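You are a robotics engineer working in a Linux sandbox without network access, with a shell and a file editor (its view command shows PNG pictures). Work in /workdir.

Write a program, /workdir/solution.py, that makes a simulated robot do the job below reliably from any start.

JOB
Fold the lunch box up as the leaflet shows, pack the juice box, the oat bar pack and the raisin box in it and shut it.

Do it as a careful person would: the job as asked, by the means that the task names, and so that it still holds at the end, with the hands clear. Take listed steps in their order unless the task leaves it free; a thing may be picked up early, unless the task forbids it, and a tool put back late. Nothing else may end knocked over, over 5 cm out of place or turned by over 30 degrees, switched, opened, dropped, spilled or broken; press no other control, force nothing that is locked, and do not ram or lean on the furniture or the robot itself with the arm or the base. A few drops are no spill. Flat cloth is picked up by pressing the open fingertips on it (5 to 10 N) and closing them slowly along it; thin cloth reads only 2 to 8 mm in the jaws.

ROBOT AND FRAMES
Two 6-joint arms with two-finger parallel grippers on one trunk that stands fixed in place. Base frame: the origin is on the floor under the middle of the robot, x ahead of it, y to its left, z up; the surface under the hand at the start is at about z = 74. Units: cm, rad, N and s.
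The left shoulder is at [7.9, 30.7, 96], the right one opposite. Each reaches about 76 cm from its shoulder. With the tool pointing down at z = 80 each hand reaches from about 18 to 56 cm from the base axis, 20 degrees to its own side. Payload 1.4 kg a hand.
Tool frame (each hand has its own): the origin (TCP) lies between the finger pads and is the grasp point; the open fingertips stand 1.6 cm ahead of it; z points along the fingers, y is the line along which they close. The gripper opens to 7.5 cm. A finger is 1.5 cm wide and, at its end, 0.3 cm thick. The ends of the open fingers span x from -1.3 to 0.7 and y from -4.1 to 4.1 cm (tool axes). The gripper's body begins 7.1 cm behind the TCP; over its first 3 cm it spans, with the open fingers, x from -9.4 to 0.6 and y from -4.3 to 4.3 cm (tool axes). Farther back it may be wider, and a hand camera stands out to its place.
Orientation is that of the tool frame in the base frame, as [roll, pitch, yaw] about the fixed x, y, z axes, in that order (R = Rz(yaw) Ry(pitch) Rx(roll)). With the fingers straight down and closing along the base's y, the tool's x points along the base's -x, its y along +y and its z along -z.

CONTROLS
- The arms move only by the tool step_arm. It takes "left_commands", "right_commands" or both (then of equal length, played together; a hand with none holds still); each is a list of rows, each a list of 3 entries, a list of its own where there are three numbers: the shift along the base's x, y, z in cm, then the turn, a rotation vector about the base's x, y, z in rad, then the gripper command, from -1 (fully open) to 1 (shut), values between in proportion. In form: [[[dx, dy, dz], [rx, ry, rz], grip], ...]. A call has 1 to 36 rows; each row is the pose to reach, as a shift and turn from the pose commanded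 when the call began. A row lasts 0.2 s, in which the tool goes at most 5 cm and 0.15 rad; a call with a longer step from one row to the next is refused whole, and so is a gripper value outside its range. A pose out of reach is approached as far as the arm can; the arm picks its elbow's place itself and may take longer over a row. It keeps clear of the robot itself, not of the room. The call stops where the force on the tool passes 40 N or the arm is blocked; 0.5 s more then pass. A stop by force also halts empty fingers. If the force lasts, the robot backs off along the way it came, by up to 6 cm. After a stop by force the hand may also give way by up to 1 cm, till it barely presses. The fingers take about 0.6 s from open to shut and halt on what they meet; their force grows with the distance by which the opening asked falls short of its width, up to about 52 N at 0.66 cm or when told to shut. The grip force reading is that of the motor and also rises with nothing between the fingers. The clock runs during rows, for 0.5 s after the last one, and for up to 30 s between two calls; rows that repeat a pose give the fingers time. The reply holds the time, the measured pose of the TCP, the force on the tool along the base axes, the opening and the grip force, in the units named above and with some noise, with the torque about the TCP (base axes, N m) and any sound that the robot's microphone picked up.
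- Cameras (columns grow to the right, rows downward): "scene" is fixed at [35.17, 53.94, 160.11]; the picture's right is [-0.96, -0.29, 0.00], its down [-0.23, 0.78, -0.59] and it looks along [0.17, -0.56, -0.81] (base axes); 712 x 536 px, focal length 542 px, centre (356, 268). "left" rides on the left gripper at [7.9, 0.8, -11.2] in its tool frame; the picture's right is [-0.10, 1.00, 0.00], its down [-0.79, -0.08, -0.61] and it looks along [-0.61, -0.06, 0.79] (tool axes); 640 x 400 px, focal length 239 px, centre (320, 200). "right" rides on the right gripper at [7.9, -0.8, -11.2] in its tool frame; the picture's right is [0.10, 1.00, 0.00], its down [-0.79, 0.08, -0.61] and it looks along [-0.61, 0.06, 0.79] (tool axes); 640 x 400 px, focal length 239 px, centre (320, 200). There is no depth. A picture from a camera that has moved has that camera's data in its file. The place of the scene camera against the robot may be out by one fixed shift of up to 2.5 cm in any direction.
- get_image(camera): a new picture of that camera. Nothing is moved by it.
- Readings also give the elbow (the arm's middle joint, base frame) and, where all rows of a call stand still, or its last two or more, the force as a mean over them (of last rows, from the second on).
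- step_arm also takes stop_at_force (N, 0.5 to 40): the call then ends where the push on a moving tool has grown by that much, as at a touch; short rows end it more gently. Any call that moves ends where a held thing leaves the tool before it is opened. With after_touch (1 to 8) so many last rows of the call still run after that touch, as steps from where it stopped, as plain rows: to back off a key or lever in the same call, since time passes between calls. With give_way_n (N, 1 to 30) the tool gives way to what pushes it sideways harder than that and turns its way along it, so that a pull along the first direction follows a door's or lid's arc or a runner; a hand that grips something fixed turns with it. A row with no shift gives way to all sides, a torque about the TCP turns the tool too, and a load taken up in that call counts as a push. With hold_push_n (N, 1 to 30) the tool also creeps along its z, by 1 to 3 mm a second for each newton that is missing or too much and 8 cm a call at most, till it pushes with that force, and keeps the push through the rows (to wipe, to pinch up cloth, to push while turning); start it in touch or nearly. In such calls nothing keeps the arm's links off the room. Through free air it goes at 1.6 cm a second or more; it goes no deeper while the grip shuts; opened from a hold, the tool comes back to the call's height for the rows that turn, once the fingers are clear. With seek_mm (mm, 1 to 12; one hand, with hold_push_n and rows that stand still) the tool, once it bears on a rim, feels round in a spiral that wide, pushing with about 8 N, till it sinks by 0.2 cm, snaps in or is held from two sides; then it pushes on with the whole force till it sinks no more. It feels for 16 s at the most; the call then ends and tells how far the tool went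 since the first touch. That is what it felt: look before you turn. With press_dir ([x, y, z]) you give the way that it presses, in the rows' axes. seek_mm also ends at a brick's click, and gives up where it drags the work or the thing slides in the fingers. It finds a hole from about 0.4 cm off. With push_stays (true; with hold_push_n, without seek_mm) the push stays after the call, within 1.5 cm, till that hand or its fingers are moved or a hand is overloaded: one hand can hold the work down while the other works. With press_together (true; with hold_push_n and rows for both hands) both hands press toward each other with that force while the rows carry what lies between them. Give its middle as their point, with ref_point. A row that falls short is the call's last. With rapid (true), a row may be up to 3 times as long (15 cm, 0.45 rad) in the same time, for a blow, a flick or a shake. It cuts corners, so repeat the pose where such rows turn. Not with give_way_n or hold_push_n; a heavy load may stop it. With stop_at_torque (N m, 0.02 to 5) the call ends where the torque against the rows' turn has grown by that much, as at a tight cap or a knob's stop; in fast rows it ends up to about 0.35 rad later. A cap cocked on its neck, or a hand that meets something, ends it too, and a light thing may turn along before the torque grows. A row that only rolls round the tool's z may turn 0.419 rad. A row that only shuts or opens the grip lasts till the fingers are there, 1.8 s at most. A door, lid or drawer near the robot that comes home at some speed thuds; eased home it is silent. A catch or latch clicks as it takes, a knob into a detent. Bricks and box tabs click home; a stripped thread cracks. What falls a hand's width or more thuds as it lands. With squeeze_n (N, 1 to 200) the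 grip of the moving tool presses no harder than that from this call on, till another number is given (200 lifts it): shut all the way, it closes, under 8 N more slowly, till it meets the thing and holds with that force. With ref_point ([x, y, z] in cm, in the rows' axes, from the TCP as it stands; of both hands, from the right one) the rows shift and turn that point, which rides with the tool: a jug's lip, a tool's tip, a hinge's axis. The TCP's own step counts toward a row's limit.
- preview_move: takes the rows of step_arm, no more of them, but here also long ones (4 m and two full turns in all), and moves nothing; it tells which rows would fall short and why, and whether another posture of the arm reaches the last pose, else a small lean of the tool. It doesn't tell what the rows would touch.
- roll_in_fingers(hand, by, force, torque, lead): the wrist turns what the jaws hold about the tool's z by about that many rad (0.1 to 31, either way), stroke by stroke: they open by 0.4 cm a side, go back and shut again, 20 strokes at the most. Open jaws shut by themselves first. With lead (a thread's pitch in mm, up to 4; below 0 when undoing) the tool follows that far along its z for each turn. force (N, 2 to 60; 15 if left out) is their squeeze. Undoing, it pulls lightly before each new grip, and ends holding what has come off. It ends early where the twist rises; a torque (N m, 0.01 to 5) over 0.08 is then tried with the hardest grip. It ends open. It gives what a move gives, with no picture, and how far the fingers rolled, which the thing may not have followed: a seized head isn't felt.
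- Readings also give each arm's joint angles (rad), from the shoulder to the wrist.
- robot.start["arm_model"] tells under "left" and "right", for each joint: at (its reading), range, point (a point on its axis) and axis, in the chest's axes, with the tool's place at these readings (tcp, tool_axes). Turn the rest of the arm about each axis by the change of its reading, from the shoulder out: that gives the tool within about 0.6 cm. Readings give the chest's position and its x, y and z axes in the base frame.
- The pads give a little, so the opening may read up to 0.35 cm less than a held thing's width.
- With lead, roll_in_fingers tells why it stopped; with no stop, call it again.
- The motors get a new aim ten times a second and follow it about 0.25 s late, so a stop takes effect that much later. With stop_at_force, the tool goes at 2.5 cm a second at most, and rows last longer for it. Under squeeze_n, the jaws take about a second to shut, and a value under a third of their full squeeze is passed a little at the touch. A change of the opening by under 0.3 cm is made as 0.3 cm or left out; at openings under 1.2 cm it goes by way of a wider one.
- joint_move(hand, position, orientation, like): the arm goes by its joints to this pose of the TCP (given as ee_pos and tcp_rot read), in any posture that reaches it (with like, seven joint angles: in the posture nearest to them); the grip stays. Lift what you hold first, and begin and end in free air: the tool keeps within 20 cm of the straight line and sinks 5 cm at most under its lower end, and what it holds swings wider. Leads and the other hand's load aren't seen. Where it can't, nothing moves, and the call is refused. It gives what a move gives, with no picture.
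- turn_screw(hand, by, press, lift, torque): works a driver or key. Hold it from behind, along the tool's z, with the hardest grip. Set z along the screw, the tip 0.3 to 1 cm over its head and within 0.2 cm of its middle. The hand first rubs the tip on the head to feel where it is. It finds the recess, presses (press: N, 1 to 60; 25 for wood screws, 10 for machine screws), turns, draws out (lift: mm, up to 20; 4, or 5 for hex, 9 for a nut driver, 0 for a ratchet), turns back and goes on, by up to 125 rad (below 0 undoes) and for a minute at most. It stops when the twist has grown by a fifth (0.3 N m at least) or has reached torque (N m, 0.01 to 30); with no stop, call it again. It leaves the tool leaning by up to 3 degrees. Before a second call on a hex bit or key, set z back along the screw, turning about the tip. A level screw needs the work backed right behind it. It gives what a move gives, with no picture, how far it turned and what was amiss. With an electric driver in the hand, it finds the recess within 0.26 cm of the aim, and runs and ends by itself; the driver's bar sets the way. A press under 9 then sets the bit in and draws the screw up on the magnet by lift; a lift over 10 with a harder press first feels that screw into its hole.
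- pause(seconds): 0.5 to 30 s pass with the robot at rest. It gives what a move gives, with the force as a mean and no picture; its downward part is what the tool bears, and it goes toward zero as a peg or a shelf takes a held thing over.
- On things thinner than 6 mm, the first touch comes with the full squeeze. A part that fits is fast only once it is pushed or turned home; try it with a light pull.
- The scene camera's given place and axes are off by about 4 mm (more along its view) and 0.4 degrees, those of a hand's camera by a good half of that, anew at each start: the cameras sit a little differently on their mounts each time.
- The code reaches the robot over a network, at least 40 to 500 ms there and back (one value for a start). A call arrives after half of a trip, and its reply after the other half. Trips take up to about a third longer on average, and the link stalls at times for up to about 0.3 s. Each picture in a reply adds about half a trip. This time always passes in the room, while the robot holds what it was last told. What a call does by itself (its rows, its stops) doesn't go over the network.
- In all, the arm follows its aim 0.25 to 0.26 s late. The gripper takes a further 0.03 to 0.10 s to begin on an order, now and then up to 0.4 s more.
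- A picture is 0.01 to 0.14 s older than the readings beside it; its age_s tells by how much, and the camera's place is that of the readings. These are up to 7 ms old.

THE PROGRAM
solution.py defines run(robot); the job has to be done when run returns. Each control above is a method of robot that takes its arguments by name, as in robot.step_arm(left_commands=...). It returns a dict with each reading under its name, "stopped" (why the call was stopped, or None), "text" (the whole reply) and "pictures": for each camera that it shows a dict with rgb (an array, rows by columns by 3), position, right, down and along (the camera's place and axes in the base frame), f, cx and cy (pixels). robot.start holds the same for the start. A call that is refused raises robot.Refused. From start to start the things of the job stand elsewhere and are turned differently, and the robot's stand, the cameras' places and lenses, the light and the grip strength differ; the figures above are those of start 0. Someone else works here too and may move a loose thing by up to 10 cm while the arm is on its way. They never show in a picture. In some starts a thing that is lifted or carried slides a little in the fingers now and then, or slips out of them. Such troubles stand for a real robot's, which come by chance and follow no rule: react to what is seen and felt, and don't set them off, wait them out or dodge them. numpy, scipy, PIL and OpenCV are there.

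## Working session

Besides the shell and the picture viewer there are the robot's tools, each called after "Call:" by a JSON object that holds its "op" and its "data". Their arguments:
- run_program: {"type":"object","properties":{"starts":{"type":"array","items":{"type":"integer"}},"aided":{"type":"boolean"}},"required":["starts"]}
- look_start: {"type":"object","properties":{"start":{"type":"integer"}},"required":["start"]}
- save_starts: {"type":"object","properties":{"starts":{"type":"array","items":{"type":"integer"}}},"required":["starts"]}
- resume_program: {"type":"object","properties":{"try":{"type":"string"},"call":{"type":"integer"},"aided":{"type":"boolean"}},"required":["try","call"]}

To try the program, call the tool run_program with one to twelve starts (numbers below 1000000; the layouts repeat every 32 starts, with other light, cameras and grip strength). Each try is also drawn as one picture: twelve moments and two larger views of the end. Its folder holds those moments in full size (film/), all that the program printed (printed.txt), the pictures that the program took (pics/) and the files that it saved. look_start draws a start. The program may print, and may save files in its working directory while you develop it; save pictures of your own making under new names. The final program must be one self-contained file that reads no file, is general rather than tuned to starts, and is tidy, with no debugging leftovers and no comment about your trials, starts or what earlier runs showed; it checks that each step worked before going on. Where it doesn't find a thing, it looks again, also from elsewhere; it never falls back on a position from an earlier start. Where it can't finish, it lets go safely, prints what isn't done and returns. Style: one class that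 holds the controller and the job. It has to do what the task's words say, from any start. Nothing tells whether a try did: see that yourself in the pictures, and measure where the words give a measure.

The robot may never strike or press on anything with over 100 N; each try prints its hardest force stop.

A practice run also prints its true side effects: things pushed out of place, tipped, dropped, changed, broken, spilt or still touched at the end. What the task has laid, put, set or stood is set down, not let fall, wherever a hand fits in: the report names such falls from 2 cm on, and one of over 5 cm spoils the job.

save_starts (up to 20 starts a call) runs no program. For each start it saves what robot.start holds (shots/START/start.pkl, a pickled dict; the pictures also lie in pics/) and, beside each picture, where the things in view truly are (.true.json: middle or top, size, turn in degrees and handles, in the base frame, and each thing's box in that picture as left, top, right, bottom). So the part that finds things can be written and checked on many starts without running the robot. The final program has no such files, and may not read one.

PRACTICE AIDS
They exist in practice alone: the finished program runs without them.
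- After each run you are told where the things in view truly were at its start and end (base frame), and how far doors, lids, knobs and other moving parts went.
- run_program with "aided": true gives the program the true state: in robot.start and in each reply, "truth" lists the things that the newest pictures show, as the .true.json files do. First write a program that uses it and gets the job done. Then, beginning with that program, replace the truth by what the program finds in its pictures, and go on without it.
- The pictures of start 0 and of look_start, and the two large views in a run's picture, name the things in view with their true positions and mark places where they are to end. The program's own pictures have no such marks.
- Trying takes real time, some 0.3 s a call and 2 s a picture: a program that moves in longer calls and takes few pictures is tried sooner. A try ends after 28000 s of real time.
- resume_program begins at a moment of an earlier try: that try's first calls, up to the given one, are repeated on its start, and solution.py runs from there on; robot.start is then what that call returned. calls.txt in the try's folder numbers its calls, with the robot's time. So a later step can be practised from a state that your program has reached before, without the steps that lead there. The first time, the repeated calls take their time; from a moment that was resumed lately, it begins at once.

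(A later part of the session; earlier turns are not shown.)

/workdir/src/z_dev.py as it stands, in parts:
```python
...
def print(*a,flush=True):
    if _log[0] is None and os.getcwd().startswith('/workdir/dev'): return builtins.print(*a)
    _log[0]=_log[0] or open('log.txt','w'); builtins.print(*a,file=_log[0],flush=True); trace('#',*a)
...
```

```bash
cd /workdir && ./mk final && wc solution.py && python3 -c "import ast;ast.parse(open('solution.py').read());print('ok')" && md5sum solution.py && ls runs | tail -5
```

```text
 1961 12062 98930 solution.py
ok
981ad24da91f60b14f94b8948fcf431e  solution.py
103_start522
103_start527
103_start537
103_start542
104_start466
```

```bash
cd /workdir && sed -n 1,420p solution.py
```

```text
"""Fold the lunch box, pack the three snacks in it and shut it.

Lengths are in cm. The box frame has its origin in the middle of the box's floor,
u across the blank, v towards the lid and w up. The hands' readings are off by
several degrees, so one Kalman filter estimates the arms' errors, the box's place
and its crease angles from pictures, and all moves are given in true coordinates.
"""
import re
from collections import namedtuple
from contextlib import suppress
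from functools import partial
from itertools import product

import cv2
import numpy as np
from scipy.ndimage import median_filter
from scipy.optimize import least_squares
from scipy.spatial.distance import cdist
from scipy.spatial.transform import Rotation

TABLE = 74.0
UP = np.array([0.0, 0.0, 1.0])
HANDS = ("left", "right")

# ---------------------------------------------------------------- arms

SIGN = {"left": 1, "right": -1}
OTHER = {"left": "right", "right": "left"}
JOINT_LOW = np.array([-2.583, -1.536, 0.035, -1.536, 0.035, -2.059])
JOINT_HIGH = np.array([3.019, 2.059, 3.054, 1.536, 3.107, 2.059])
STIFFNESS = np.array([8000, 8000, 8000, 1000, 1000, 1000])  # N cm / rad
FRICTION_LAG = np.radians([0.2, 0.3, 0.2, 0.18, 0.2, 0.2])
UPPER_ARM, FOREARM, FOREARM_BEND = 26.4, np.hypot(24.5, 6.0), np.arctan2(6.0, 24.5)
FLANGE = np.array([[0.0, 0, 1], [0, 1, 0], [-1, 0, 0]])
TIP = np.array([-0.1, 0.0, 1.6])  # the end of the fingers in the tool frame
OPEN = 7.5
MOST_GIVE = 11.0  # an arm that trails its command by much more counts as blocked
SETTLING_ROWS = 8  # after a long move, a nearly stretched arm takes this long to come to where it is read
LANDING_STEP = 0.3  # in longer rows the fingers would knock on the table
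SLIDE_PRESS = 5.0
EDGE_PRESS = 3.0  # keeps a fingertip down on the table while it meets an edge
UNDERCUT = 6.0
HOLDING_REACH = 56.1  # farther from its shoulder, a holding hand leans so much that its body meets the table

NO_PUSH = np.zeros(3)

# Where the tip is to be, the tool's axes, the opening asked for and the force that the tip exerts.
# The tip is the point of the hand that lies at `offset` (tool frame) from the middle of the fingers' ends.
Aim = namedtuple("Aim", "tip axes opening push offset", defaults=(0.0, NO_PUSH, np.zeros(3)))
ACROSS = np.array([0.0, 1.0, 0.0])  # the line along which the fingers close


def raised(aim, height):
    return aim._replace(tip=aim.tip + height * UP)


def turn(axis, angle):
    c, s = np.cos(angle), np.sin(angle)
    i, j = (axis + 1) % 3, (axis + 2) % 3
    matrix = np.eye(3)
    matrix[i, i], matrix[i, j], matrix[j, i], matrix[j, j] = c, -s, s, c
    return matrix


def matrix_of(rotvec):
    return Rotation.from_rotvec(rotvec).as_matrix()


def rotvec_of(matrix):
    return Rotation.from_matrix(matrix).as_rotvec()


def heading(degrees):
    return np.array([np.cos(np.radians(degrees)), np.sin(np.radians(degrees)), 0.0])


def bearing(vector):
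    return np.degrees(np.arctan2(vector[1], vector[0]))


def wrap(degrees, period=360):
    return (degrees + period / 2) % period - period / 2


def shoulder(hand):
    return np.array([6.0, 30.0 * SIGN[hand], 96.0])


def leaning(towards, lean):
    return matrix_of(np.cross(heading(towards), UP) * np.radians(lean))


def tool_axes(facing, towards=0.0, lean=0.0):
    """The hand's camera looks along the bearing `facing`; the fingers point down, leaning `towards`."""
    return leaning(towards, lean) @ turn(2, np.radians(facing)) @ np.diag([-1.0, 1, -1])


def chain(hand, q):
    """The places of the shoulder, the elbow, the two wrist joints and the TCP, and the tool's axes."""
    s = SIGN[hand]
    axes = turn(2, -s * q[0])
    places = [shoulder(hand) + 2 * axes[:, 0]]
    for angle, link in ((q[1], (0, 0, UPPER_ARM)), (q[2] - np.pi / 2, (24.5, 0, 6)), (q[3], (7.4, 0, 0))):
        axes = axes @ turn(1, angle)
        places.append(places[-1] + axes @ link)
    axes = axes @ turn(2, s * (q[4] - np.pi / 2)) @ turn(0, -s * q[5])
    return places + [places[-1] + axes @ (16.63, 0, -4.4)], axes @ FLANGE


def forward(hand, q):
    places, axes = chain(hand, q)
    return places[-1], axes


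def fingertip(place, axes, offset=0.0):
    return place + axes @ (TIP + offset)


def tcp_of(aim):
    return aim.tip - fingertip(0, aim.axes, aim.offset)


def inverse(hand, place, axes):
    """The joint angles for a pose of the TCP, and how many cm of reach are to spare."""
    s = SIGN[hand]
    wrist = place - axes @ (4.4, 0, 16.63) - shoulder(hand)
    swing = np.arctan2(wrist[1], wrist[0])
    local = turn(2, -swing) @ axes @ FLANGE.T
    pitch, yaw = np.arctan2(-local[2, 0], local[0, 0]), np.arcsin(np.clip(local[1, 0], -1, 1))
    rest = (turn(1, pitch) @ turn(2, yaw)).T @ local
    out, up = np.hypot(*wrist[:2]) - 2 - 7.4 * np.cos(pitch), wrist[2] + 7.4 * np.sin(pitch)
    spare = UPPER_ARM + FOREARM - np.hypot(out, up)
    span = UPPER_ARM + FOREARM - max(spare, 0.05)
    lift = np.arccos(np.clip((UPPER_ARM**2 + span**2 - FOREARM**2) / (2 * UPPER_ARM * span), -1, 1))
    elbow = np.arccos(np.clip((UPPER_ARM**2 + FOREARM**2 - span**2) / (2 * UPPER_ARM * FOREARM), -1, 1))
    q1, q2 = np.pi / 2 - np.arctan2(up, out) - lift, np.pi - elbow + FOREARM_BEND
    roll = np.arctan2(rest[2, 1], rest[1, 1])
    return np.array([-s * swing, q1, q2, pitch - q1 - q2 + np.pi / 2, np.pi / 2 + s * yaw, -s * roll]), spare


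def trunk_room(hand, place, axes):
    """By how much the hand and its camera keep off the shoulder and the plate that it stands on."""
    parts = np.array([(-4.4, 0, -16.6), (8.2, 0, -12), (-4.4, 0, -8), (-9, 4, -8.6), (-9, -4, -8.6), (0, 0, 0)])
    points = place + parts @ axes.T
    from_plate = np.linalg.norm(np.maximum(0, np.abs(points[1:] - (0, 0, 82.1)) - (17, 42.6, 4.6)), axis=1)
    wrist, camera = points[:2] - shoulder(hand)
    margins = 2.4, 7.7, 3.8, 3.8, 2.4, 10.2, 14.8
    return (np.r_[from_plate, np.linalg.norm(camera), np.hypot(*wrist[:2])] - margins).min()


# The gripper as spheres (x, y, z, radius in the tool frame); a finger's y counts from its pad.
FINGER = np.array(
    [
        (x, 0.6 * r, 1.6 - h, r)
        for h, flare, r in ((0.4, -0.6, 0.4), (2, -2.3, 0.5), (4, -4.2, 0.8), (6, -8.4, 1.2))
        for x in np.linspace(0, flare, 1 + int(h))
    ]
)
PALM = np.array(
    [(x, y, -8, 1.6) for x in (-8, -4.4, -1) for y in (-3, 0, 3)]
    + [(-4.4, 0, z, 3.3) for z in (-11.5, -14.5)]
    + [(x, 0, -12, 1.6) for x in (1, 3.5, 6)]
    + [(8.2, 0, -12, 2.2)]
)


def spheres(hand, aim):
    """The hand and the forearm as spheres; those of the arm include the margin that the robot keeps."""
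    gripper = np.vstack([PALM] + [(FINGER + (0, aim.opening / 2, 0, 0)) * (1, s, 1, 1) for s in (-1, 1)])
    gripper[:, :3] = gripper[:, :3] @ aim.axes.T + tcp_of(aim)
    _, elbow, bend, wrist, _ = chain(hand, inverse(hand, tcp_of(aim), aim.axes)[0])[0]
    across = np.cross(wrist - bend, np.cross(UP, wrist - shoulder(hand)))
    motor = wrist + np.outer((-3, 0, 3.6), across / np.linalg.norm(across))
    return np.vstack([gripper, np.c_[np.vstack([motor, np.linspace(elbow, bend, 7)]), np.full(10, 5.5)]])


def gap_between(a, b):
    return (cdist(a[:, :3], b[:, :3]) - a[:, 3:] - b[:, 3]).min()


def behind(balls, points, eye):
    """Which points are hidden from `eye` by one of the spheres."""
    balls = balls[np.linalg.norm(balls[:, :3] - eye, axis=1) > balls[:, 3] + 4]
    rays, centres = points - eye, balls[:, :3] - eye
    part = np.clip(rays @ centres.T / (rays**2).sum(1)[:, None], 0, 1)
    return (np.linalg.norm(part[..., None] * rays[:, None] - centres, axis=2) < balls[:, 3] + 0.2).any(1)


def jacobian(function, x, step=1e-4):
    at = function(x)
    return np.array([(function(x + d) - at) / step for d in np.eye(len(x)) * step]).T


def give(hand, joints, aim):
    """How far the soft joints yield under the aim's push."""
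    if not aim.push.any():
        return np.zeros(6)
    slope = jacobian(lambda q: fingertip(*forward(hand, q), aim.offset), joints)
    yielded = aim.push @ slope / STIFFNESS
    return yielded * min(1, MOST_GIVE / np.linalg.norm(slope @ yielded))


# ---------------------------------------------------------------- the blank

Panel = namedtuple("Panel", "parent hinge outward outline")
PANELS = []


def add_panel(parent, hinge, outward, outline, su=1, sv=1):
    flip = np.array([su, sv], float)
    PANELS.append(Panel(parent, hinge * flip, outward * flip, outline * flip))
    return len(PANELS) - 1


def symmetric(*half):
    return list(half) + [(-u, v) for u, v in half[::-1]]


FLOOR = add_panel(None, (0, 0), (0, 1), symmetric((8.6, -6.7), (8.6, 6.7)))
SIDE_OUTLINE = [(8.6, -6.47), (14.8, -6.47), (14.8, 6.47), (8.6, 6.47)]
SIDE = {s: add_panel(FLOOR, (8.6, 0), (1, 0), SIDE_OUTLINE, s) for s in (-1, 1)}
EAR_OUTLINE = [(8.8, 6.47), (14.68, 6.47), (14.68, 10.45), (13.7, 12.4), (8.8, 12.4)]
EAR = {(s, t): add_panel(SIDE[s], (0, 6.47), (0, 1), EAR_OUTLINE, s, t) for s in (-1, 1) for t in (-1, 1)}
FRONT = add_panel(FLOOR, (0, -6.7), (0, -1), symmetric((8.6, -12.92), (8.6, -6.7)))
RIM = add_panel(FRONT, (0, -12.92), (0, -1), symmetric((8.4, -13.39), (8.4, -12.92)))
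INNER = add_panel(RIM, (0, -13.39), (0, -1), symmetric((8.14, -19.52), (8.38, -13.39)))
BACK = add_panel(FLOOR, (0, 6.7), (0, 1), symmetric((8.6, 6.7), (8.6, 12.91)))
LID = add_panel(BACK, (0, 12.91), (0, 1), symmetric((8.25, 12.91), (8.25, 25.61)))
WING_OUTLINE = [(8.25, 13.3), (9.4, 13.6), (11.01, 15), (12.48, 17), (13.77, 19.7), (13.77, 23.2), (8.25, 25.3)]
WING = {s: add_panel(LID, (8.25, 0), (1, 0), WING_OUTLINE, s) for s in (-1, 1)}
FLAP = add_panel(LID, (0, 25.61), (0, 1), symmetric((7.88, 25.61), (6.65, 31.2)))
LATCHED = [FRONT, RIM, INNER, EAR[-1, -1], EAR[1, -1], *SIDE.values()]  # the panels that the tabs hold square

# Angles near which a panel's creases may be found after work on it, well done or not.
STANCES = {
    FLOOR: ([FLOOR], [0]),
    **{panel: ([panel], [0, 28, 52, 72, 92]) for panel in (*SIDE.values(), *WING.values(), FLAP)},
    **{ear: ([ear], [-10, 20, 48, 70, 92]) for ear in EAR.values()},
    FRONT: (
        [FRONT, RIM, INNER],
        [(0, 0, 0), (0, 1, 21), (5, 10, 48), (25, 10, 50), (45, 15, 60), (50, 22, 85), (70, 25, 100), (90, 90, 90)],
    ),
    BACK: ([BACK, LID], [(0, 0), (16, -2), (22, -33), (42, 5), (50, 30), (70, 45), (85, 65), (90, 90)]),
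}

MIDDLE = 5.5  # v of the middle of the flat blank

# Where the box is laid for each part of the work, so that both hands have room:
# x, y, the turn and the least distance from the table's edge.
FOR_SIDES, FOR_FRONT, FOR_LID, FOR_WINGS = (38, 16, -15, 8), (38.5, 5, 0, 9), (38.5, 0, 0, 9), (36.5, 0, -9, 7)
NEAREST_BRINK = 25.0  # beside a table's edge with a smaller x, the hand has no room between card and trunk

# How the left hand raises a panel: its length, where along the hinge it is caught and carried, the hand's facing and
# lean, the spots for the other hand, how far, hard and long it is bent, the least angle at rest, and the box's place.
Fold = namedtuple("Fold", "panel length catch_at carry_at posture holds farthest force wait least place")
FAR_SIDE = Fold(SIDE[1], 6.2, 0, -1.5, (90, -90, 15), list(product((0, -2, -4), (0, -1))), 152, 5, 15, 79, FOR_SIDES)
NEAR_SIDE = FAR_SIDE._replace(panel=SIDE[-1], holds=list(product((0, 2, 4), (0, -1))))
FAR_WING = Fold(
    WING[1], 5.52, 21.4, 21.4, (-90, -90, 20), list(product((-4, -2, 0), (17, 20))), 157, 2.2, 1, 83, FOR_WINGS
)
NEAR_WING = FAR_WING._replace(
    panel=WING[-1], carry_at=22, posture=(90, -90, 15), holds=list(product((4, 2, 0), (17, 20)))
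)
LID_FLAP = Fold(FLAP, 5.59, -2, -2, (0, -80, 22), list(product((-3, 0, 3), (14, 16))), 120, 2.2, 1, 55, FOR_WINGS)

# Rolling the inner wall over: the front wall's angle, the roll, the outer finger's place (v, w) and the push.
ROLL = [
    (78, 70, (-9.3, 4), 1),
    (82, 85, (-8.7, 3.5), 2),
    (85, 100, (-8.2, 3.3), 2),
    (87, 115, (-8, 3.2), 2),
    (88, 130, (-7.6, 2.8), 2),
    (89, 145, (-7.3, 2.5), 2),
    (90, 160, (-7, 2.2), 1),
]


def panel_frames(angles):
    """For each panel the turn and shift that carry it from the flat blank to its folded place."""
    turns, shifts = np.tile(np.eye(3), (len(PANELS), 1, 1)), np.tile([0, 0, 0.08], (len(PANELS), 1))
    for i, (parent, hinge, (a, b), _) in enumerate(PANELS[1:], 1):
        cross, angle, hinge = np.array([[0, 0, -a], [0, 0, -b], [a, b, 0]]), np.radians(angles[i]), np.append(hinge, 0)
        fold = np.eye(3) + np.sin(angle) * cross + (1 - np.cos(angle)) * cross @ cross
        turns[i], shifts[i] = turns[parent] @ fold, shifts[parent] + turns[parent] @ (hinge - fold @ hinge)
    return turns, shifts


def sample_outlines(spacing=0.6):
    """Points on the panels' edges (panel, is a crease, u, v, along, inward), and each panel's bounding lines."""
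    samples, bounds = [], []
    for i, panel in enumerate(PANELS):
        lines = []
        for a, b in zip(panel.outline, np.roll(panel.outline, -1, 0)):
            length = np.linalg.norm(b - a)
            along = (b - a) / length
            inward = np.array([-along[1], along[0]])
            inward *= np.sign(inward @ (panel.outline.mean(0) - a))
            lines.append([*inward, -inward @ a])
            creases = [
                k
                for k, p in enumerate(PANELS)
                if k and i in (k, p.parent) and np.abs((np.array([a, b]) - p.hinge) @ p.outward).max() < 0.01
            ]
            count = max(1, int(length / spacing))
            if creases in ([], [i]):
                samples += [
                    [i, len(creases), *(a + (b - a) * (k + 0.5) / count), *along, *inward] for k in range(count)
                ]
        bounds.append(np.array(lines))
    tab_slots = [[FLOOR, 0, s * u, -6.25, 1, 0, 0, 0] for s in (-1, 1) for u in np.arange(3.2, 6.4, 0.4)]
    samples += tab_slots
    return np.array(samples), bounds


SAMPLES, PANEL_BOUNDS = sample_outlines()
SAMPLE_PANEL = SAMPLES[:, 0].astype(int)


def folded_samples(angles):
    turns, shifts = panel_frames(angles)
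    plane = turns[SAMPLE_PANEL][:, :, :2]
    points = np.einsum("nij,nj->ni", plane, SAMPLES[:, 2:4]) + shifts[SAMPLE_PANEL]
    return points, np.einsum("nij,nj->ni", plane, SAMPLES[:, 4:6])


def in_sight(angles, points, eye):
    """Which samples show as an edge from `eye`: not on a flat crease and not behind another panel."""
    shown = (SAMPLES[:, 1] == 0) | (np.abs(angles[SAMPLE_PANEL]) > 30)
    distance = np.linalg.norm(points - eye, axis=1)
    for i, (axes, shift, bounds) in enumerate(zip(*panel_frames(angles), PANEL_BOUNDS)):
        e, p = (eye - shift) @ axes, (points - shift) @ axes
        part = e[2] / (e[2] - p[:, 2] + 1e-9)
        hit = e[:2] + part[:, None] * (p[:, :2] - e[:2])
        inside = (hit @ bounds[:, :2].T + bounds[:, 2]).min(1) > -0.03
        shown &= ~(inside & (part > 0) & ((1 - part) * distance > 0.35) & (SAMPLE_PANEL != i))
    return shown


def gap_to_card(balls, angles):
    """The least distance from spheres (box frame) to the panels that stand off the table."""
    gaps = [np.inf]
    for axes, shift, bounds, panel in zip(*panel_frames(angles), PANEL_BOUNDS, PANELS):
        if (panel.outline @ axes[2, :2] + shift[2]).max() > 1:
            p = (balls[:, :3] - shift) @ axes
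            beyond = np.maximum(0, -(p[:, :2] @ bounds[:, :2].T + bounds[:, 2]).min(1))
            gaps.append((np.hypot(beyond, p[:, 2]) - balls[:, 3]).min())
    return min(gaps)


# ---------------------------------------------------------------- the snacks

# A pack's length, width and height, a test for its colour, and where in the box it is lowered and then left (u, v).
Pack = namedtuple("Pack", "name size coloured lowered left")
PACKS = (
    Pack(
        name="juice box",
        size=(8.5, 4.2, 3.0),
        coloured=lambda warm, green, _: (green > 0.3) & (warm > -0.3) & (warm < 0.55),
        lowered=(4.2, -0.4),
        left=(4.9, -0.4),
    ),
    Pack(
        name="oat bar pack",
        size=(10.5, 3.2, 1.8),
        coloured=lambda warm, green, light: (warm > 0.74) & (green > warm / 4) & (light > 3.8),
        lowered=(-1, 0.7),
        left=(0, 0.3),
    ),
    Pack(
        name="raisin box",
        size=(6.0, 4.0, 2.0),
        coloured=lambda warm, green, _: (green < -0.13) & (np.abs(warm) < 0.5),
        lowered=(-5.1, -0.8),
        left=(-5.1, -0.8),
    ),
)
PACKS_ROW = -30.0  # the y at which packs wait during the folding
PACK_SQUEEZE = 14.0
PACKING_LEANS = (20, 15, 25, 10, 30)
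ANY_LEAN = PACKING_LEANS + (0, 35, 40, -10, -20)


def pack_axes(yaw, pitch=0.0, roll=0.0):
    return turn(2, np.radians(yaw)) @ turn(1, np.radians(pitch)) @ turn(0, np.radians(roll))


def block(pack, place, steps=2, tilt=()):
    """A grid of points that fills a pack resting on the table at `place` (x, y, turn in degrees)."""
    grid = np.array(list(product(np.linspace(-0.5, 0.5, steps), (-0.5, 0.5), (-0.5, 0.5))))
    points = grid * pack.size @ pack_axes(place[2], *tilt).T
    return points + (*place[:2], TABLE - points[:, 2].min())


def lies(pack, place):
    """Whether a pack lies on one of its long faces, judged by the height of its middle."""
    return place[3] < pack.size[1] / 2 + 0.3


# ---------------------------------------------------------------- pictures

# A picture with its camera's place, axes (right, down, along), focal length and centre.
View = namedtuple("View", "rgb eye axes focal centre")
TABLE_WARMTH, TABLE_GREENNESS = -0.2, 0.05


def project(view, points):
    local = (points - view.eye) @ view.axes
    return local[..., :2] / np.maximum(local[..., 2:], 1.0) * view.focal + view.centre


def read_at(image, pixels):
    pixels = pixels.astype(np.float32)
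    return cv2.remap(image, pixels[..., 0], pixels[..., 1], cv2.INTER_LINEAR)


def blur(image, sigma):
    return cv2.GaussianBlur(image.astype(np.float32), (0, 0), sigma)


def grow(mask, size):
```

Call:
{"op": "run_program", "data": {"starts": [1010,1024,1027,1030,1033,1036,1039,1043,1046,1052,1054,1055], "aided": false}}

```text
start 1010: the program ran to its end; ended at 1359 s after 462 calls; force stops 0; side effects: none; picture: runs/105_start1010/film.png
truly, at the start (base frame, cm): lunch box middle [47.9, 24.9, 74.1], turned -17.0 degrees; juice box middle [61.9, -16.4, 75.5], turned -124.0 degrees; lunch box inside top [48.0, 25.0, 74.2], turned -17.0 degrees; oat bar pack middle [73.0, -9.6, 74.9], turned 82.0 degrees; raisin box middle [53.2, -2.5, 75.0], turned 69.0 degrees; lunch box left front ear middle [34.0, 19.2, 74.1], turned to -0.0 degrees (shut 90.0, open 0.0); lunch box left side middle [36.7, 28.3, 74.1], turned to -0.0 degrees (shut 90.0, open 0.0); lunch box front wall middle [45.1, 15.5, 74.1], turned to -0.0 degrees (shut 90.0, open 0.0); lunch box wall top middle [44.1, 12.3, 74.1], turned to -0.0 degrees (shut 90.0, open 0.0); lunch box inner wall middle [43.2, 9.1, 74.1], turned to -0.0 degrees (shut 90.0, open 0.0); lunch box left back ear middle [39.5, 37.3, 74.1], turned to 0.0 degrees (shut 90.0, open 0.0); lunch box back wall middle [50.7, 34.3, 74.1], turned to -0.0 degrees (shut 90.0, open 0.0); lunch box right front ear middle [56.4, 12.5, 74.1], turned to -0.0 degrees (shut 90.0, open 0.0); lunch box right side middle [59.1, 21.5, 74.1], turned to -0.0 degrees (shut 90.0, open 0.0); lunch box left lid wing middle [43.4, 46.7, 74.1], turned to 0.0 degrees (shut 90.0, open 0.0); lunch box right back ear middle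 [61.8, 30.6, 74.1], turned to 0.0 degrees (shut 90.0, open 0.0)
truly, at the end (base frame, cm): lunch box wall top middle [40.9, -5.9, 80.3], turned to 83.3 degrees (shut 90.0, open 0.0); lunch box back wall middle [40.9, 7.4, 77.2], turned to 88.3 degrees (shut 90.0, open 0.0); lunch box front wall middle [40.9, -6.1, 77.2], turned to 89.6 degrees (shut 90.0, open 0.0); lunch box inner wall middle [40.9, -5.6, 77.3], turned to 96.0 degrees (shut 90.0, open 0.0)
truly, parts that move: lunch box left front ear turns from 90 (shut) to 0 (open) degrees: -0 at the start, -35.7 to 156.7 on the way, 89.6 at the end; lunch box left side turns from 90 (shut) to 0 (open) degrees: -0 at the start, -0.1 to 152.1 on the way, 89.6 at the end; lunch box front wall turns from 90 (shut) to 0 (open) degrees: -0 at the start, -1.1 to 90.5 on the way, 89.6 at the end; lunch box wall top turns from 90 (shut) to 0 (open) degrees: -0 at the start, -0.4 to 89 on the way, 83.3 at the end; lunch box inner wall turns from 90 (shut) to 0 (open) degrees: -0 at the start, -0 to 127.1 on the way, 96 at the end; lunch box left back ear turns from 90 (shut) to 0 (open) degrees: 0 at the start, -35.6 to 163.9 on the way, 90.1 at the end; lunch box back wall turns from 90 (shut) to 0 (open) degrees: -0 at the start, -3.1 to 90.4 on the way, 88.3 at the end; lunch box right front ear turns from 90 (shut) to 0 (open) degrees: -0 at the start, -16.9 to 157.8 on the way, 89.6 at the end
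The lunch box is folded, packed and shut.

start 1024: the program ran to its end; ended at 1410 s after 480 calls; force stops 0; side effects: none; picture: runs/105_start1024/film.png
truly, at the start (base frame, cm): lunch box middle [44.1, -2.6, 74.1], turned 31.0 degrees; juice box middle [42.5, -21.5, 75.6], turned 26.0 degrees; lunch box inside top [44.0, -2.5, 74.2], turned 31.0 degrees; oat bar pack middle [42.4, -34.4, 74.9], turned 26.0 degrees; raisin box middle [68.1, -14.0, 75.0], turned 148.0 degrees; lunch box left back ear middle [29.2, -0.6, 74.1], turned to 0.0 degrees (shut 90.0, open 0.0); lunch box left lid wing middle [24.8, 8.7, 74.1], turned to 0.0 degrees (shut 90.0, open 0.0); lunch box back wall middle [39.0, 5.8, 74.1], turned to 0.0 degrees (shut 90.0, open 0.0); lunch box lid middle [34.0, 13.9, 74.1], turned to -0.0 degrees (shut 90.0, open 0.0); lunch box left side middle [34.1, -8.7, 74.1], turned to 0.0 degrees (shut 90.0, open 0.0); lunch box left front ear middle [39.0, -16.7, 74.1], turned to 0.0 degrees (shut 90.0, open 0.0); lunch box lid flap middle [29.3, 21.6, 74.1], turned to -0.0 degrees (shut 90.0, open 0.0); lunch box right lid wing middle [42.9, 19.7, 74.1], turned to 0.0 degrees (shut 90.0, open 0.0); lunch box right back ear middle [49.1, 11.5, 74.1], turned to 0.0 degrees (shut 90.0, open 0.0); lunch box inner wall middle [52.6, -16.7, 74.1], turned to 0.0 degrees (shut 90.0, open 0.0); lunch box front wall middle [49.2, -11.0, 74.1], turned to -0.0 degrees (shut 90.0, open 0.0)
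truly, at the end (base frame, cm): lunch box middle [38.8, -1.3, 74.1], turned 1.0 degrees; lunch box wall top middle [38.9, -7.8, 80.3], turned to 78.8 degrees (shut 90.0, open 0.0); lunch box front wall middle [39.0, -8.0, 77.2], turned to 89.6 degrees (shut 90.0, open 0.0); lunch box inner wall middle [38.9, -7.5, 77.3], turned to 100.5 degrees (shut 90.0, open 0.0); lunch box back wall middle [38.7, 5.5, 77.2], turned to 88.2 degrees (shut 90.0, open 0.0); lunch box left lid wing middle [30.6, -1.2, 77.8], turned to 90.4 degrees (shut 90.0, open 0.0); lunch box left side middle [30.2, -1.5, 77.2], turned to 89.5 degrees (shut 90.0, open 0.0)
truly, parts that move: lunch box left back ear turns from 90 (shut) to 0 (open) degrees: 0 at the start, -31.9 to 164.6 on the way, 90.8 at the end; lunch box left lid wing turns from 90 (shut) to 0 (open) degrees: 0 at the start, -0.1 to 165.2 on the way, 90.4 at the end; lunch box back wall turns from 90 (shut) to 0 (open) degrees: 0 at the start, -2.9 to 90.4 on the way, 88.2 at the end; lunch box lid turns from 90 (shut) to 0 (open) degrees: -0 at the start, -11.1 to 92.8 on the way, 92.8 at the end; lunch box left side turns from 90 (shut) to 0 (open) degrees: 0 at the start, 0 to 151.3 on the way, 89.5 at the end; lunch box left front ear turns from 90 (shut) to 0 (open) degrees: 0 at the start, -32 to 156.6 on the way, 89.6 at the end; lunch box lid flap turns from 90 (shut) to 0 (open) degrees: -0 at the start, -0 to 124.9 on the way, 87.2 at the end; lunch box right lid wing turns from 90 (shut) to 0 (open) degrees: 0 at the start, 0 to 162.5 on the way, 90.1 at the end
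Trouble with putting the juice box aside: it slipped out of the fingers
Trouble with putting the raisin box aside: it slipped out of the fingers
Trouble with packing the oat bar pack: it slipped out of the fingers
The lunch box is folded, packed and shut.

start 1027: the program ran to its end; ended at 1575 s after 497 calls; force stops 1, the hardest at 40 N; side effects: none; picture: runs/105_start1027/film.png
truly, at the start (base frame, cm): lunch box middle [41.6, 22.4, 74.1], turned -172.0 degrees; juice box middle [30.9, -11.3, 75.5], turned -65.0 degrees; lunch box inside top [41.6, 22.3, 74.2], turned -172.0 degrees; oat bar pack middle [47.5, -24.5, 74.9], turned -148.0 degrees; raisin box middle [28.5, -21.9, 75.0], turned -29.0 degrees; lunch box right back ear middle [31.4, 11.5, 74.1], turned to 0.0 degrees (shut 90.0, open 0.0); lunch box right side middle [30.0, 20.8, 74.1], turned to -0.0 degrees (shut 90.0, open 0.0); lunch box right lid wing middle [34.0, 1.5, 74.1], turned to 0.0 degrees (shut 90.0, open 0.0); lunch box back wall middle [43.0, 12.7, 74.1], turned to -0.0 degrees (shut 90.0, open 0.0); lunch box right front ear middle [28.7, 30.1, 74.1], turned to -0.0 degrees (shut 90.0, open 0.0); lunch box lid middle [44.4, 3.4, 74.1], turned to 0.0 degrees (shut 90.0, open 0.0); lunch box lid flap middle [45.7, -5.6, 74.1], turned to -0.0 degrees (shut 90.0, open 0.0); lunch box front wall middle [40.2, 32.2, 74.1], turned to -0.0 degrees (shut 90.0, open 0.0); lunch box left back ear middle [54.5, 14.8, 74.1], turned to 0.0 degrees (shut 90.0, open 0.0); lunch box wall top middle [39.7, 35.5, 74.1], turned to -0.0 degrees (shut 90.0, open 0.0); lunch box left side middle [53.2, 24.1, 74.1], turned to -0.0 degrees (shut 90.0, open 0.0)
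truly, at the end (base frame, cm): lunch box wall top middle [39.1, -7.4, 80.3], turned to 91.4 degrees (shut 90.0, open 0.0); lunch box front wall middle [39.2, -7.6, 77.2], turned to 89.6 degrees (shut 90.0, open 0.0); lunch box inner wall middle [39.1, -7.1, 77.2], turned to 87.9 degrees (shut 90.0, open 0.0); lunch box lid flap middle [39.1, -6.7, 77.4], turned to 87.4 degrees (shut 90.0, open 0.0); lunch box back wall middle [38.9, 6.0, 77.2], turned to 88.2 degrees (shut 90.0, open 0.0); lunch box left lid wing middle [30.8, -0.8, 77.9], turned to 90.5 degrees (shut 90.0, open 0.0); lunch box left side middle [30.4, -1.0, 77.2], turned to 89.5 degrees (shut 90.0, open 0.0)
truly, parts that move: lunch box right back ear turns from 90 (shut) to 0 (open) degrees: 0 at the start, -20.9 to 162.5 on the way, 90.7 at the end; lunch box right side turns from 90 (shut) to 0 (open) degrees: -0 at the start, -0 to 146.9 on the way, 89.5 at the end; lunch box right lid wing turns from 90 (shut) to 0 (open) degrees: 0 at the start, 0 to 161.7 on the way, 90.7 at the end; lunch box back wall turns from 90 (shut) to 0 (open) degrees: -0 at the start, -1.5 to 90.4 on the way, 88.2 at the end; lunch box right front ear turns from 90 (shut) to 0 (open) degrees: -0 at the start, -21 to 157.5 on the way, 89.6 at the end; lunch box lid turns from 90 (shut) to 0 (open) degrees: 0 at the start, -13.2 to 92.6 on the way, 92.6 at the end; lunch box lid flap turns from 90 (shut) to 0 (open) degrees: -0 at the start, -0 to 127.8 on the way, 87.4 at the end; lunch box front wall turns from 90 (shut) to 0 (open) degrees: -0 at the start, -2.5 to 90.5 on the way, 89.6 at the end
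Trouble with the far side: left hand out of reach, approached as far as the arm can: row 22 (row 22: the arm would meet the robot's body; short by 0.3 cm and 0.0 rad)
Trouble with the far side: right hand out of reach, approached as far as the arm can: row 19 (row 19: the arm would meet the other arm; short by 1.1 cm and 0.035 rad)
Trouble with the far side: stopped in row 9 (left hand): the force on the tool passed its limit at 40 N (the readings are from after the stop); the commanded pose is now the measured one
Trouble with packing the raisin box: it slipped out of the fingers
The lunch box is folded, packed and shut.

start 1030: the program ran to its end; ended at 1296 s after 441 calls; force stops 0; side effects: none; picture: runs/105_start1030/film.png
truly, at the start (base frame, cm): lunch box middle [37.6, 10.2, 74.1], turned -1.0 degrees; juice box middle [51.6, -23.3, 75.5], turned -148.0 degrees; lunch box inside top [37.6, 10.3, 74.2], turned -1.0 degrees; oat bar pack middle [35.7, -11.0, 75.0], turned 86.0 degrees; raisin box middle [65.8, -5.1, 75.0], turned 175.0 degrees; lunch box left side middle [25.9, 10.5, 74.1], turned to -0.0 degrees (shut 90.0, open 0.0); lunch box front wall middle [37.4, 0.4, 74.1], turned to -0.0 degrees (shut 90.0, open 0.0); lunch box left front ear middle [25.7, 1.1, 74.1], turned to -0.0 degrees (shut 90.0, open 0.0); lunch box back wall middle [37.8, 20.0, 74.1], turned to -0.0 degrees (shut 90.0, open 0.0); lunch box left back ear middle [26.1, 19.9, 74.1], turned to 0.0 degrees (shut 90.0, open 0.0); lunch box wall top middle [37.3, -2.9, 74.1], turned to -0.0 degrees (shut 90.0, open 0.0); lunch box inner wall middle [37.2, -6.2, 74.1], turned to -0.0 degrees (shut 90.0, open 0.0); lunch box right side middle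 [49.3, 10.0, 74.1], turned to -0.0 degrees (shut 90.0, open 0.0); lunch box right front ear middle [49.1, 0.6, 74.1], turned to -0.0 degrees (shut 90.0, open 0.0); lunch box right back ear middle [49.5, 19.4, 74.1], turned to 0.0 degrees (shut 90.0, open 0.0); lunch box lid middle [38.0, 29.5, 74.1], turned to -0.0 degrees (shut 90.0, open 0.0)
truly, at the end (base frame, cm): lunch box wall top middle [39.1, -6.8, 80.3], turned to 89.5 degrees (shut 90.0, open 0.0); lunch box front wall middle [39.1, -7.0, 77.2], turned to 89.6 degrees (shut 90.0, open 0.0); lunch box inner wall middle [39.1, -6.5, 77.2], turned to 89.9 degrees (shut 90.0, open 0.0); lunch box back wall middle [39.1, 6.5, 77.2], turned to 88.2 degrees (shut 90.0, open 0.0)
truly, parts that move: lunch box left side turns from 90 (shut) to 0 (open) degrees: -0 at the start, -0 to 149.2 on the way, 89.5 at the end; lunch box front wall turns from 90 (shut) to 0 (open) degrees: -0 at the start, -2.6 to 90.4 on the way, 89.6 at the end; lunch box left front ear turns from 90 (shut) to 0 (open) degrees: -0 at the start, -27.6 to 156.6 on the way, 89.6 at the end; lunch box back wall turns from 90 (shut) to 0 (open) degrees: -0 at the start, -0.9 to 90.4 on the way, 88.2 at the end; lunch box left back ear turns from 90 (shut) to 0 (open) degrees: 0 at the start, -27.5 to 165.8 on the way, 90.9 at the end; lunch box wall top turns from 90 (shut) to 0 (open) degrees: -0 at the start, -0.3 to 102.6 on the way, 89.5 at the end; lunch box inner wall turns from 90 (shut) to 0 (open) degrees: -0 at the start, -0 to 102.8 on the way, 89.9 at the end; lunch box right side turns from 90 (shut) to 0 (open) degrees: -0 at the start, -0 to 148.3 on the way, 89.5 at the end
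Trouble with putting the juice box aside: the juice box is not in the jaws
The lunch box is folded, packed and shut.

start 1033: the program ran to its end; ended at 1291 s after 446 calls; force stops 0; side effects: none; picture: runs/105_start1033/film.png
truly, at the start (base frame, cm): lunch box middle [46.4, 16.8, 74.1], turned 59.0 degrees; juice box middle [48.1, -15.3, 75.5], turned 29.0 degrees; lunch box inside top [46.3, 16.8, 74.2], turned 59.0 degrees; oat bar pack middle [62.6, -16.4, 74.9], turned 98.0 degrees; raisin box middle [42.6, -25.3, 75.0], turned 133.0 degrees; lunch box left back ear middle [32.3, 11.6, 74.1], turned to 0.0 degrees (shut 90.0, open 0.0); lunch box left lid wing middle [24.1, 17.9, 74.1], turned to 0.0 degrees (shut 90.0, open 0.0); lunch box left side middle [40.3, 6.8, 74.1], turned to -0.0 degrees (shut 90.0, open 0.0); lunch box back wall middle [38.0, 21.9, 74.1], turned to -0.0 degrees (shut 90.0, open 0.0); lunch box lid middle [29.9, 26.7, 74.1], turned to -0.0 degrees (shut 90.0, open 0.0); lunch box left front ear middle [48.4, 1.9, 74.1], turned to -0.0 degrees (shut 90.0, open 0.0); lunch box lid flap middle [22.1, 31.4, 74.1], turned to -0.0 degrees (shut 90.0, open 0.0); lunch box front wall middle [54.8, 11.7, 74.1], turned to -0.0 degrees (shut 90.0, open 0.0); lunch box right back ear middle [44.3, 31.6, 74.1], turned to 0.0 degrees (shut 90.0, open 0.0); lunch box right lid wing middle [35.0, 36.0, 74.1], turned to 0.0 degrees (shut 90.0, open 0.0); lunch box right side middle [52.4, 26.8, 74.1], turned to -0.0 degrees (shut 90.0, open 0.0)
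truly, at the end (base frame, cm): lunch box wall top middle [39.1, -6.5, 80.3], turned to 83.9 degrees (shut 90.0, open 0.0); lunch box front wall middle [39.2, -6.8, 77.2], turned to 89.6 degrees (shut 90.0, open 0.0); lunch box back wall middle [38.9, 6.8, 77.2], turned to 88.1 degrees (shut 90.0, open 0.0); lunch box inner wall middle [39.1, -6.2, 77.3], turned to 95.4 degrees (shut 90.0, open 0.0)
truly, parts that move: lunch box left back ear turns from 90 (shut) to 0 (open) degrees: 0 at the start, -34.6 to 163 on the way, 90 at the end; lunch box left lid wing turns from 90 (shut) to 0 (open) degrees: 0 at the start, 0 to 161.3 on the way, 89.1 at the end; lunch box left side turns from 90 (shut) to 0 (open) degrees: -0 at the start, -0 to 151.8 on the way, 89.9 at the end; lunch box back wall turns from 90 (shut) to 0 (open) degrees: -0 at the start, -1.5 to 90.4 on the way, 88.1 at the end; lunch box lid turns from 90 (shut) to 0 (open) degrees: -0 at the start, -6.4 to 92.9 on the way, 92.9 at the end; lunch box left front ear turns from 90 (shut) to 0 (open) degrees: -0 at the start, -34.7 to 157.2 on the way, 89.6 at the end; lunch box lid flap turns from 90 (shut) to 0 (open) degrees: -0 at the start, -0 to 122.9 on the way, 87.1 at the end; lunch box front wall turns from 90 (shut) to 0 (open) degrees: -0 at the start, -2.4 to 90.4 on the way, 89.6 at the end
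The lunch box is folded, packed and shut.

start 1036: the program ran to its end; ended at 1382 s after 427 calls; force stops 0; side effects: none; picture: runs/105_start1036/film.png
truly, at the start (base frame, cm): lunch box middle [47.3, 32.3, 74.1], turned 39.0 degrees; juice box middle [62.2, -16.6, 75.5], turned -50.0 degrees; lunch box inside top [47.2, 32.4, 74.2], turned 39.0 degrees; oat bar pack middle [43.7, -0.2, 74.9], turned -158.0 degrees; raisin box middle [57.3, 0.5, 75.0], turned 11.0 degrees; lunch box left side middle [38.2, 24.9, 74.1], turned to 0.0 degrees (shut 90.0, open 0.0); lunch box left back ear middle [32.3, 32.2, 74.1], turned to 0.0 degrees (shut 90.0, open 0.0); lunch box left front ear middle [44.2, 17.6, 74.1], turned to -0.0 degrees (shut 90.0, open 0.0); lunch box left lid wing middle [26.7, 40.8, 74.1], turned to 0.0 degrees (shut 90.0, open 0.0); lunch box back wall middle [41.1, 39.9, 74.1], turned to -0.0 degrees (shut 90.0, open 0.0); lunch box front wall middle [53.5, 24.7, 74.1], turned to -0.0 degrees (shut 90.0, open 0.0); lunch box wall top middle [55.6, 22.1, 74.1], turned to -0.0 degrees (shut 90.0, open 0.0); lunch box lid middle [35.1, 47.2, 74.1], turned to -0.0 degrees (shut 90.0, open 0.0); lunch box inner wall middle [57.7, 19.6, 74.1], turned to 0.0 degrees (shut 90.0, open 0.0); lunch box right side middle [56.4, 39.7, 74.1], turned to -0.0 degrees (shut 90.0, open 0.0); lunch box right back ear middle [50.4, 47.0, 74.1], turned to 0.0 degrees (shut 90.0, open 0.0)
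truly, at the end (base frame, cm): lunch box wall top middle [41.1, -6.9, 80.3], turned to 89.1 degrees (shut 90.0, open 0.0); lunch box front wall middle [41.1, -7.1, 77.2], turned to 89.6 degrees (shut 90.0, open 0.0); lunch box inner wall middle [41.1, -6.6, 77.2], turned to 90.2 degrees (shut 90.0, open 0.0); lunch box back wall middle [41.1, 6.4, 77.2], turned to 88.2 degrees (shut 90.0, open 0.0)
truly, parts that move: lunch box left side turns from 90 (shut) to 0 (open) degrees: 0 at the start, -0.2 to 150.5 on the way, 89.5 at the end; lunch box left back ear turns from 90 (shut) to 0 (open) degrees: 0 at the start, -27.7 to 165 on the way, 91 at the end; lunch box left front ear turns from 90 (shut) to 0 (open) degrees: -0 at the start, -27.8 to 156.9 on the way, 89.6 at the end; lunch box left lid wing turns from 90 (shut) to 0 (open) degrees: 0 at the start, 0 to 163.5 on the way, 90.3 at the end; lunch box back wall turns from 90 (shut) to 0 (open) degrees: -0 at the start, -1.8 to 90.4 on the way, 88.2 at the end; lunch box front wall turns from 90 (shut) to 0 (open) degrees: -0 at the start, -3.5 to 90.4 on the way, 89.6 at the end; lunch box wall top turns from 90 (shut) to 0 (open) degrees: -0 at the start, -0.3 to 98.9 on the way, 89.1 at the end; lunch box lid turns from 90 (shut) to 0 (open) degrees: -0 at the start, -12.8 to 93 on the way, 93 at the end
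The lunch box is folded, packed and shut.

start 1039: the program ran to its end; ended at 1299 s after 414 calls; force stops 0; side effects: none; picture: runs/105_start1039/film.png
truly, at the start (base frame, cm): lunch box middle [43.0, 17.6, 74.1], turned -17.0 degrees; juice box middle [40.7, -11.4, 75.5], turned 134.0 degrees; lunch box inside top [43.0, 17.7, 74.2], turned -17.0 degrees; oat bar pack middle [62.0, -8.1, 74.9], turned 40.0 degrees; raisin box middle [61.0, 5.4, 75.0], turned -93.0 degrees; lunch box inner wall middle [38.2, 1.9, 74.1], turned to -0.0 degrees (shut 90.0, open 0.0); lunch box left side middle [31.8, 21.0, 74.1], turned to -0.0 degrees (shut 90.0, open 0.0); lunch box left front ear middle [29.1, 12.0, 74.1], turned to -0.0 degrees (shut 90.0, open 0.0); lunch box wall top middle [39.2, 5.0, 74.1], turned to -0.0 degrees (shut 90.0, open 0.0); lunch box left back ear middle [34.6, 30.0, 74.1], turned to 0.0 degrees (shut 90.0, open 0.0); lunch box front wall middle [40.2, 8.2, 74.1], turned to -0.0 degrees (shut 90.0, open 0.0); lunch box back wall middle [45.9, 27.0, 74.1], turned to -0.0 degrees (shut 90.0, open 0.0); lunch box right front ear middle [51.5, 5.2, 74.1], turned to -0.0 degrees (shut 90.0, open 0.0); lunch box left lid wing middle [38.6, 39.5, 74.1], turned to 0.0 degrees (shut 90.0, open 0.0); lunch box right side middle [54.2, 14.2, 74.1], turned to -0.0 degrees (shut 90.0, open 0.0); lunch box lid middle [48.6, 36.0, 74.1], turned to -0.0 degrees (shut 90.0, open 0.0)
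truly, at the end (base frame, cm): lunch box wall top middle [39.0, -7.4, 80.3], turned to 89.0 degrees (shut 90.0, open 0.0); lunch box front wall middle [39.0, -7.6, 77.2], turned to 89.6 degrees (shut 90.0, open 0.0); lunch box inner wall middle [39.0, -7.1, 77.2], turned to 90.3 degrees (shut 90.0, open 0.0); lunch box lid flap middle [39.0, -6.8, 77.4], turned to 87.3 degrees (shut 90.0, open 0.0); lunch box back wall middle [38.6, 5.9, 77.2], turned to 88.2 degrees (shut 90.0, open 0.0)
truly, parts that move: lunch box inner wall turns from 90 (shut) to 0 (open) degrees: -0 at the start, -0 to 102.5 on the way, 90.3 at the end; lunch box left side turns from 90 (shut) to 0 (open) degrees: -0 at the start, -0 to 150.1 on the way, 89.6 at the end; lunch box left front ear turns from 90 (shut) to 0 (open) degrees: -0 at the start, -27.7 to 156.8 on the way, 89.6 at the end; lunch box wall top turns from 90 (shut) to 0 (open) degrees: -0 at the start, -0.4 to 99.3 on the way, 89 at the end; lunch box left back ear turns from 90 (shut) to 0 (open) degrees: 0 at the start, -27.7 to 165.5 on the way, 90.9 at the end; lunch box front wall turns from 90 (shut) to 0 (open) degrees: -0 at the start, -0.7 to 90.4 on the way, 89.6 at the end; lunch box back wall turns from 90 (shut) to 0 (open) degrees: -0 at the start, -1.2 to 90.4 on the way, 88.2 at the end; lunch box right front ear turns from 90 (shut) to 0 (open) degrees: -0 at the start, -21.4 to 157.7 on the way, 89.6 at the end
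The lunch box is folded, packed and shut.

start 1043: the program ran to its end; ended at 1431 s after 484 calls; force stops 0; side effects: none; picture: runs/105_start1043/film.png
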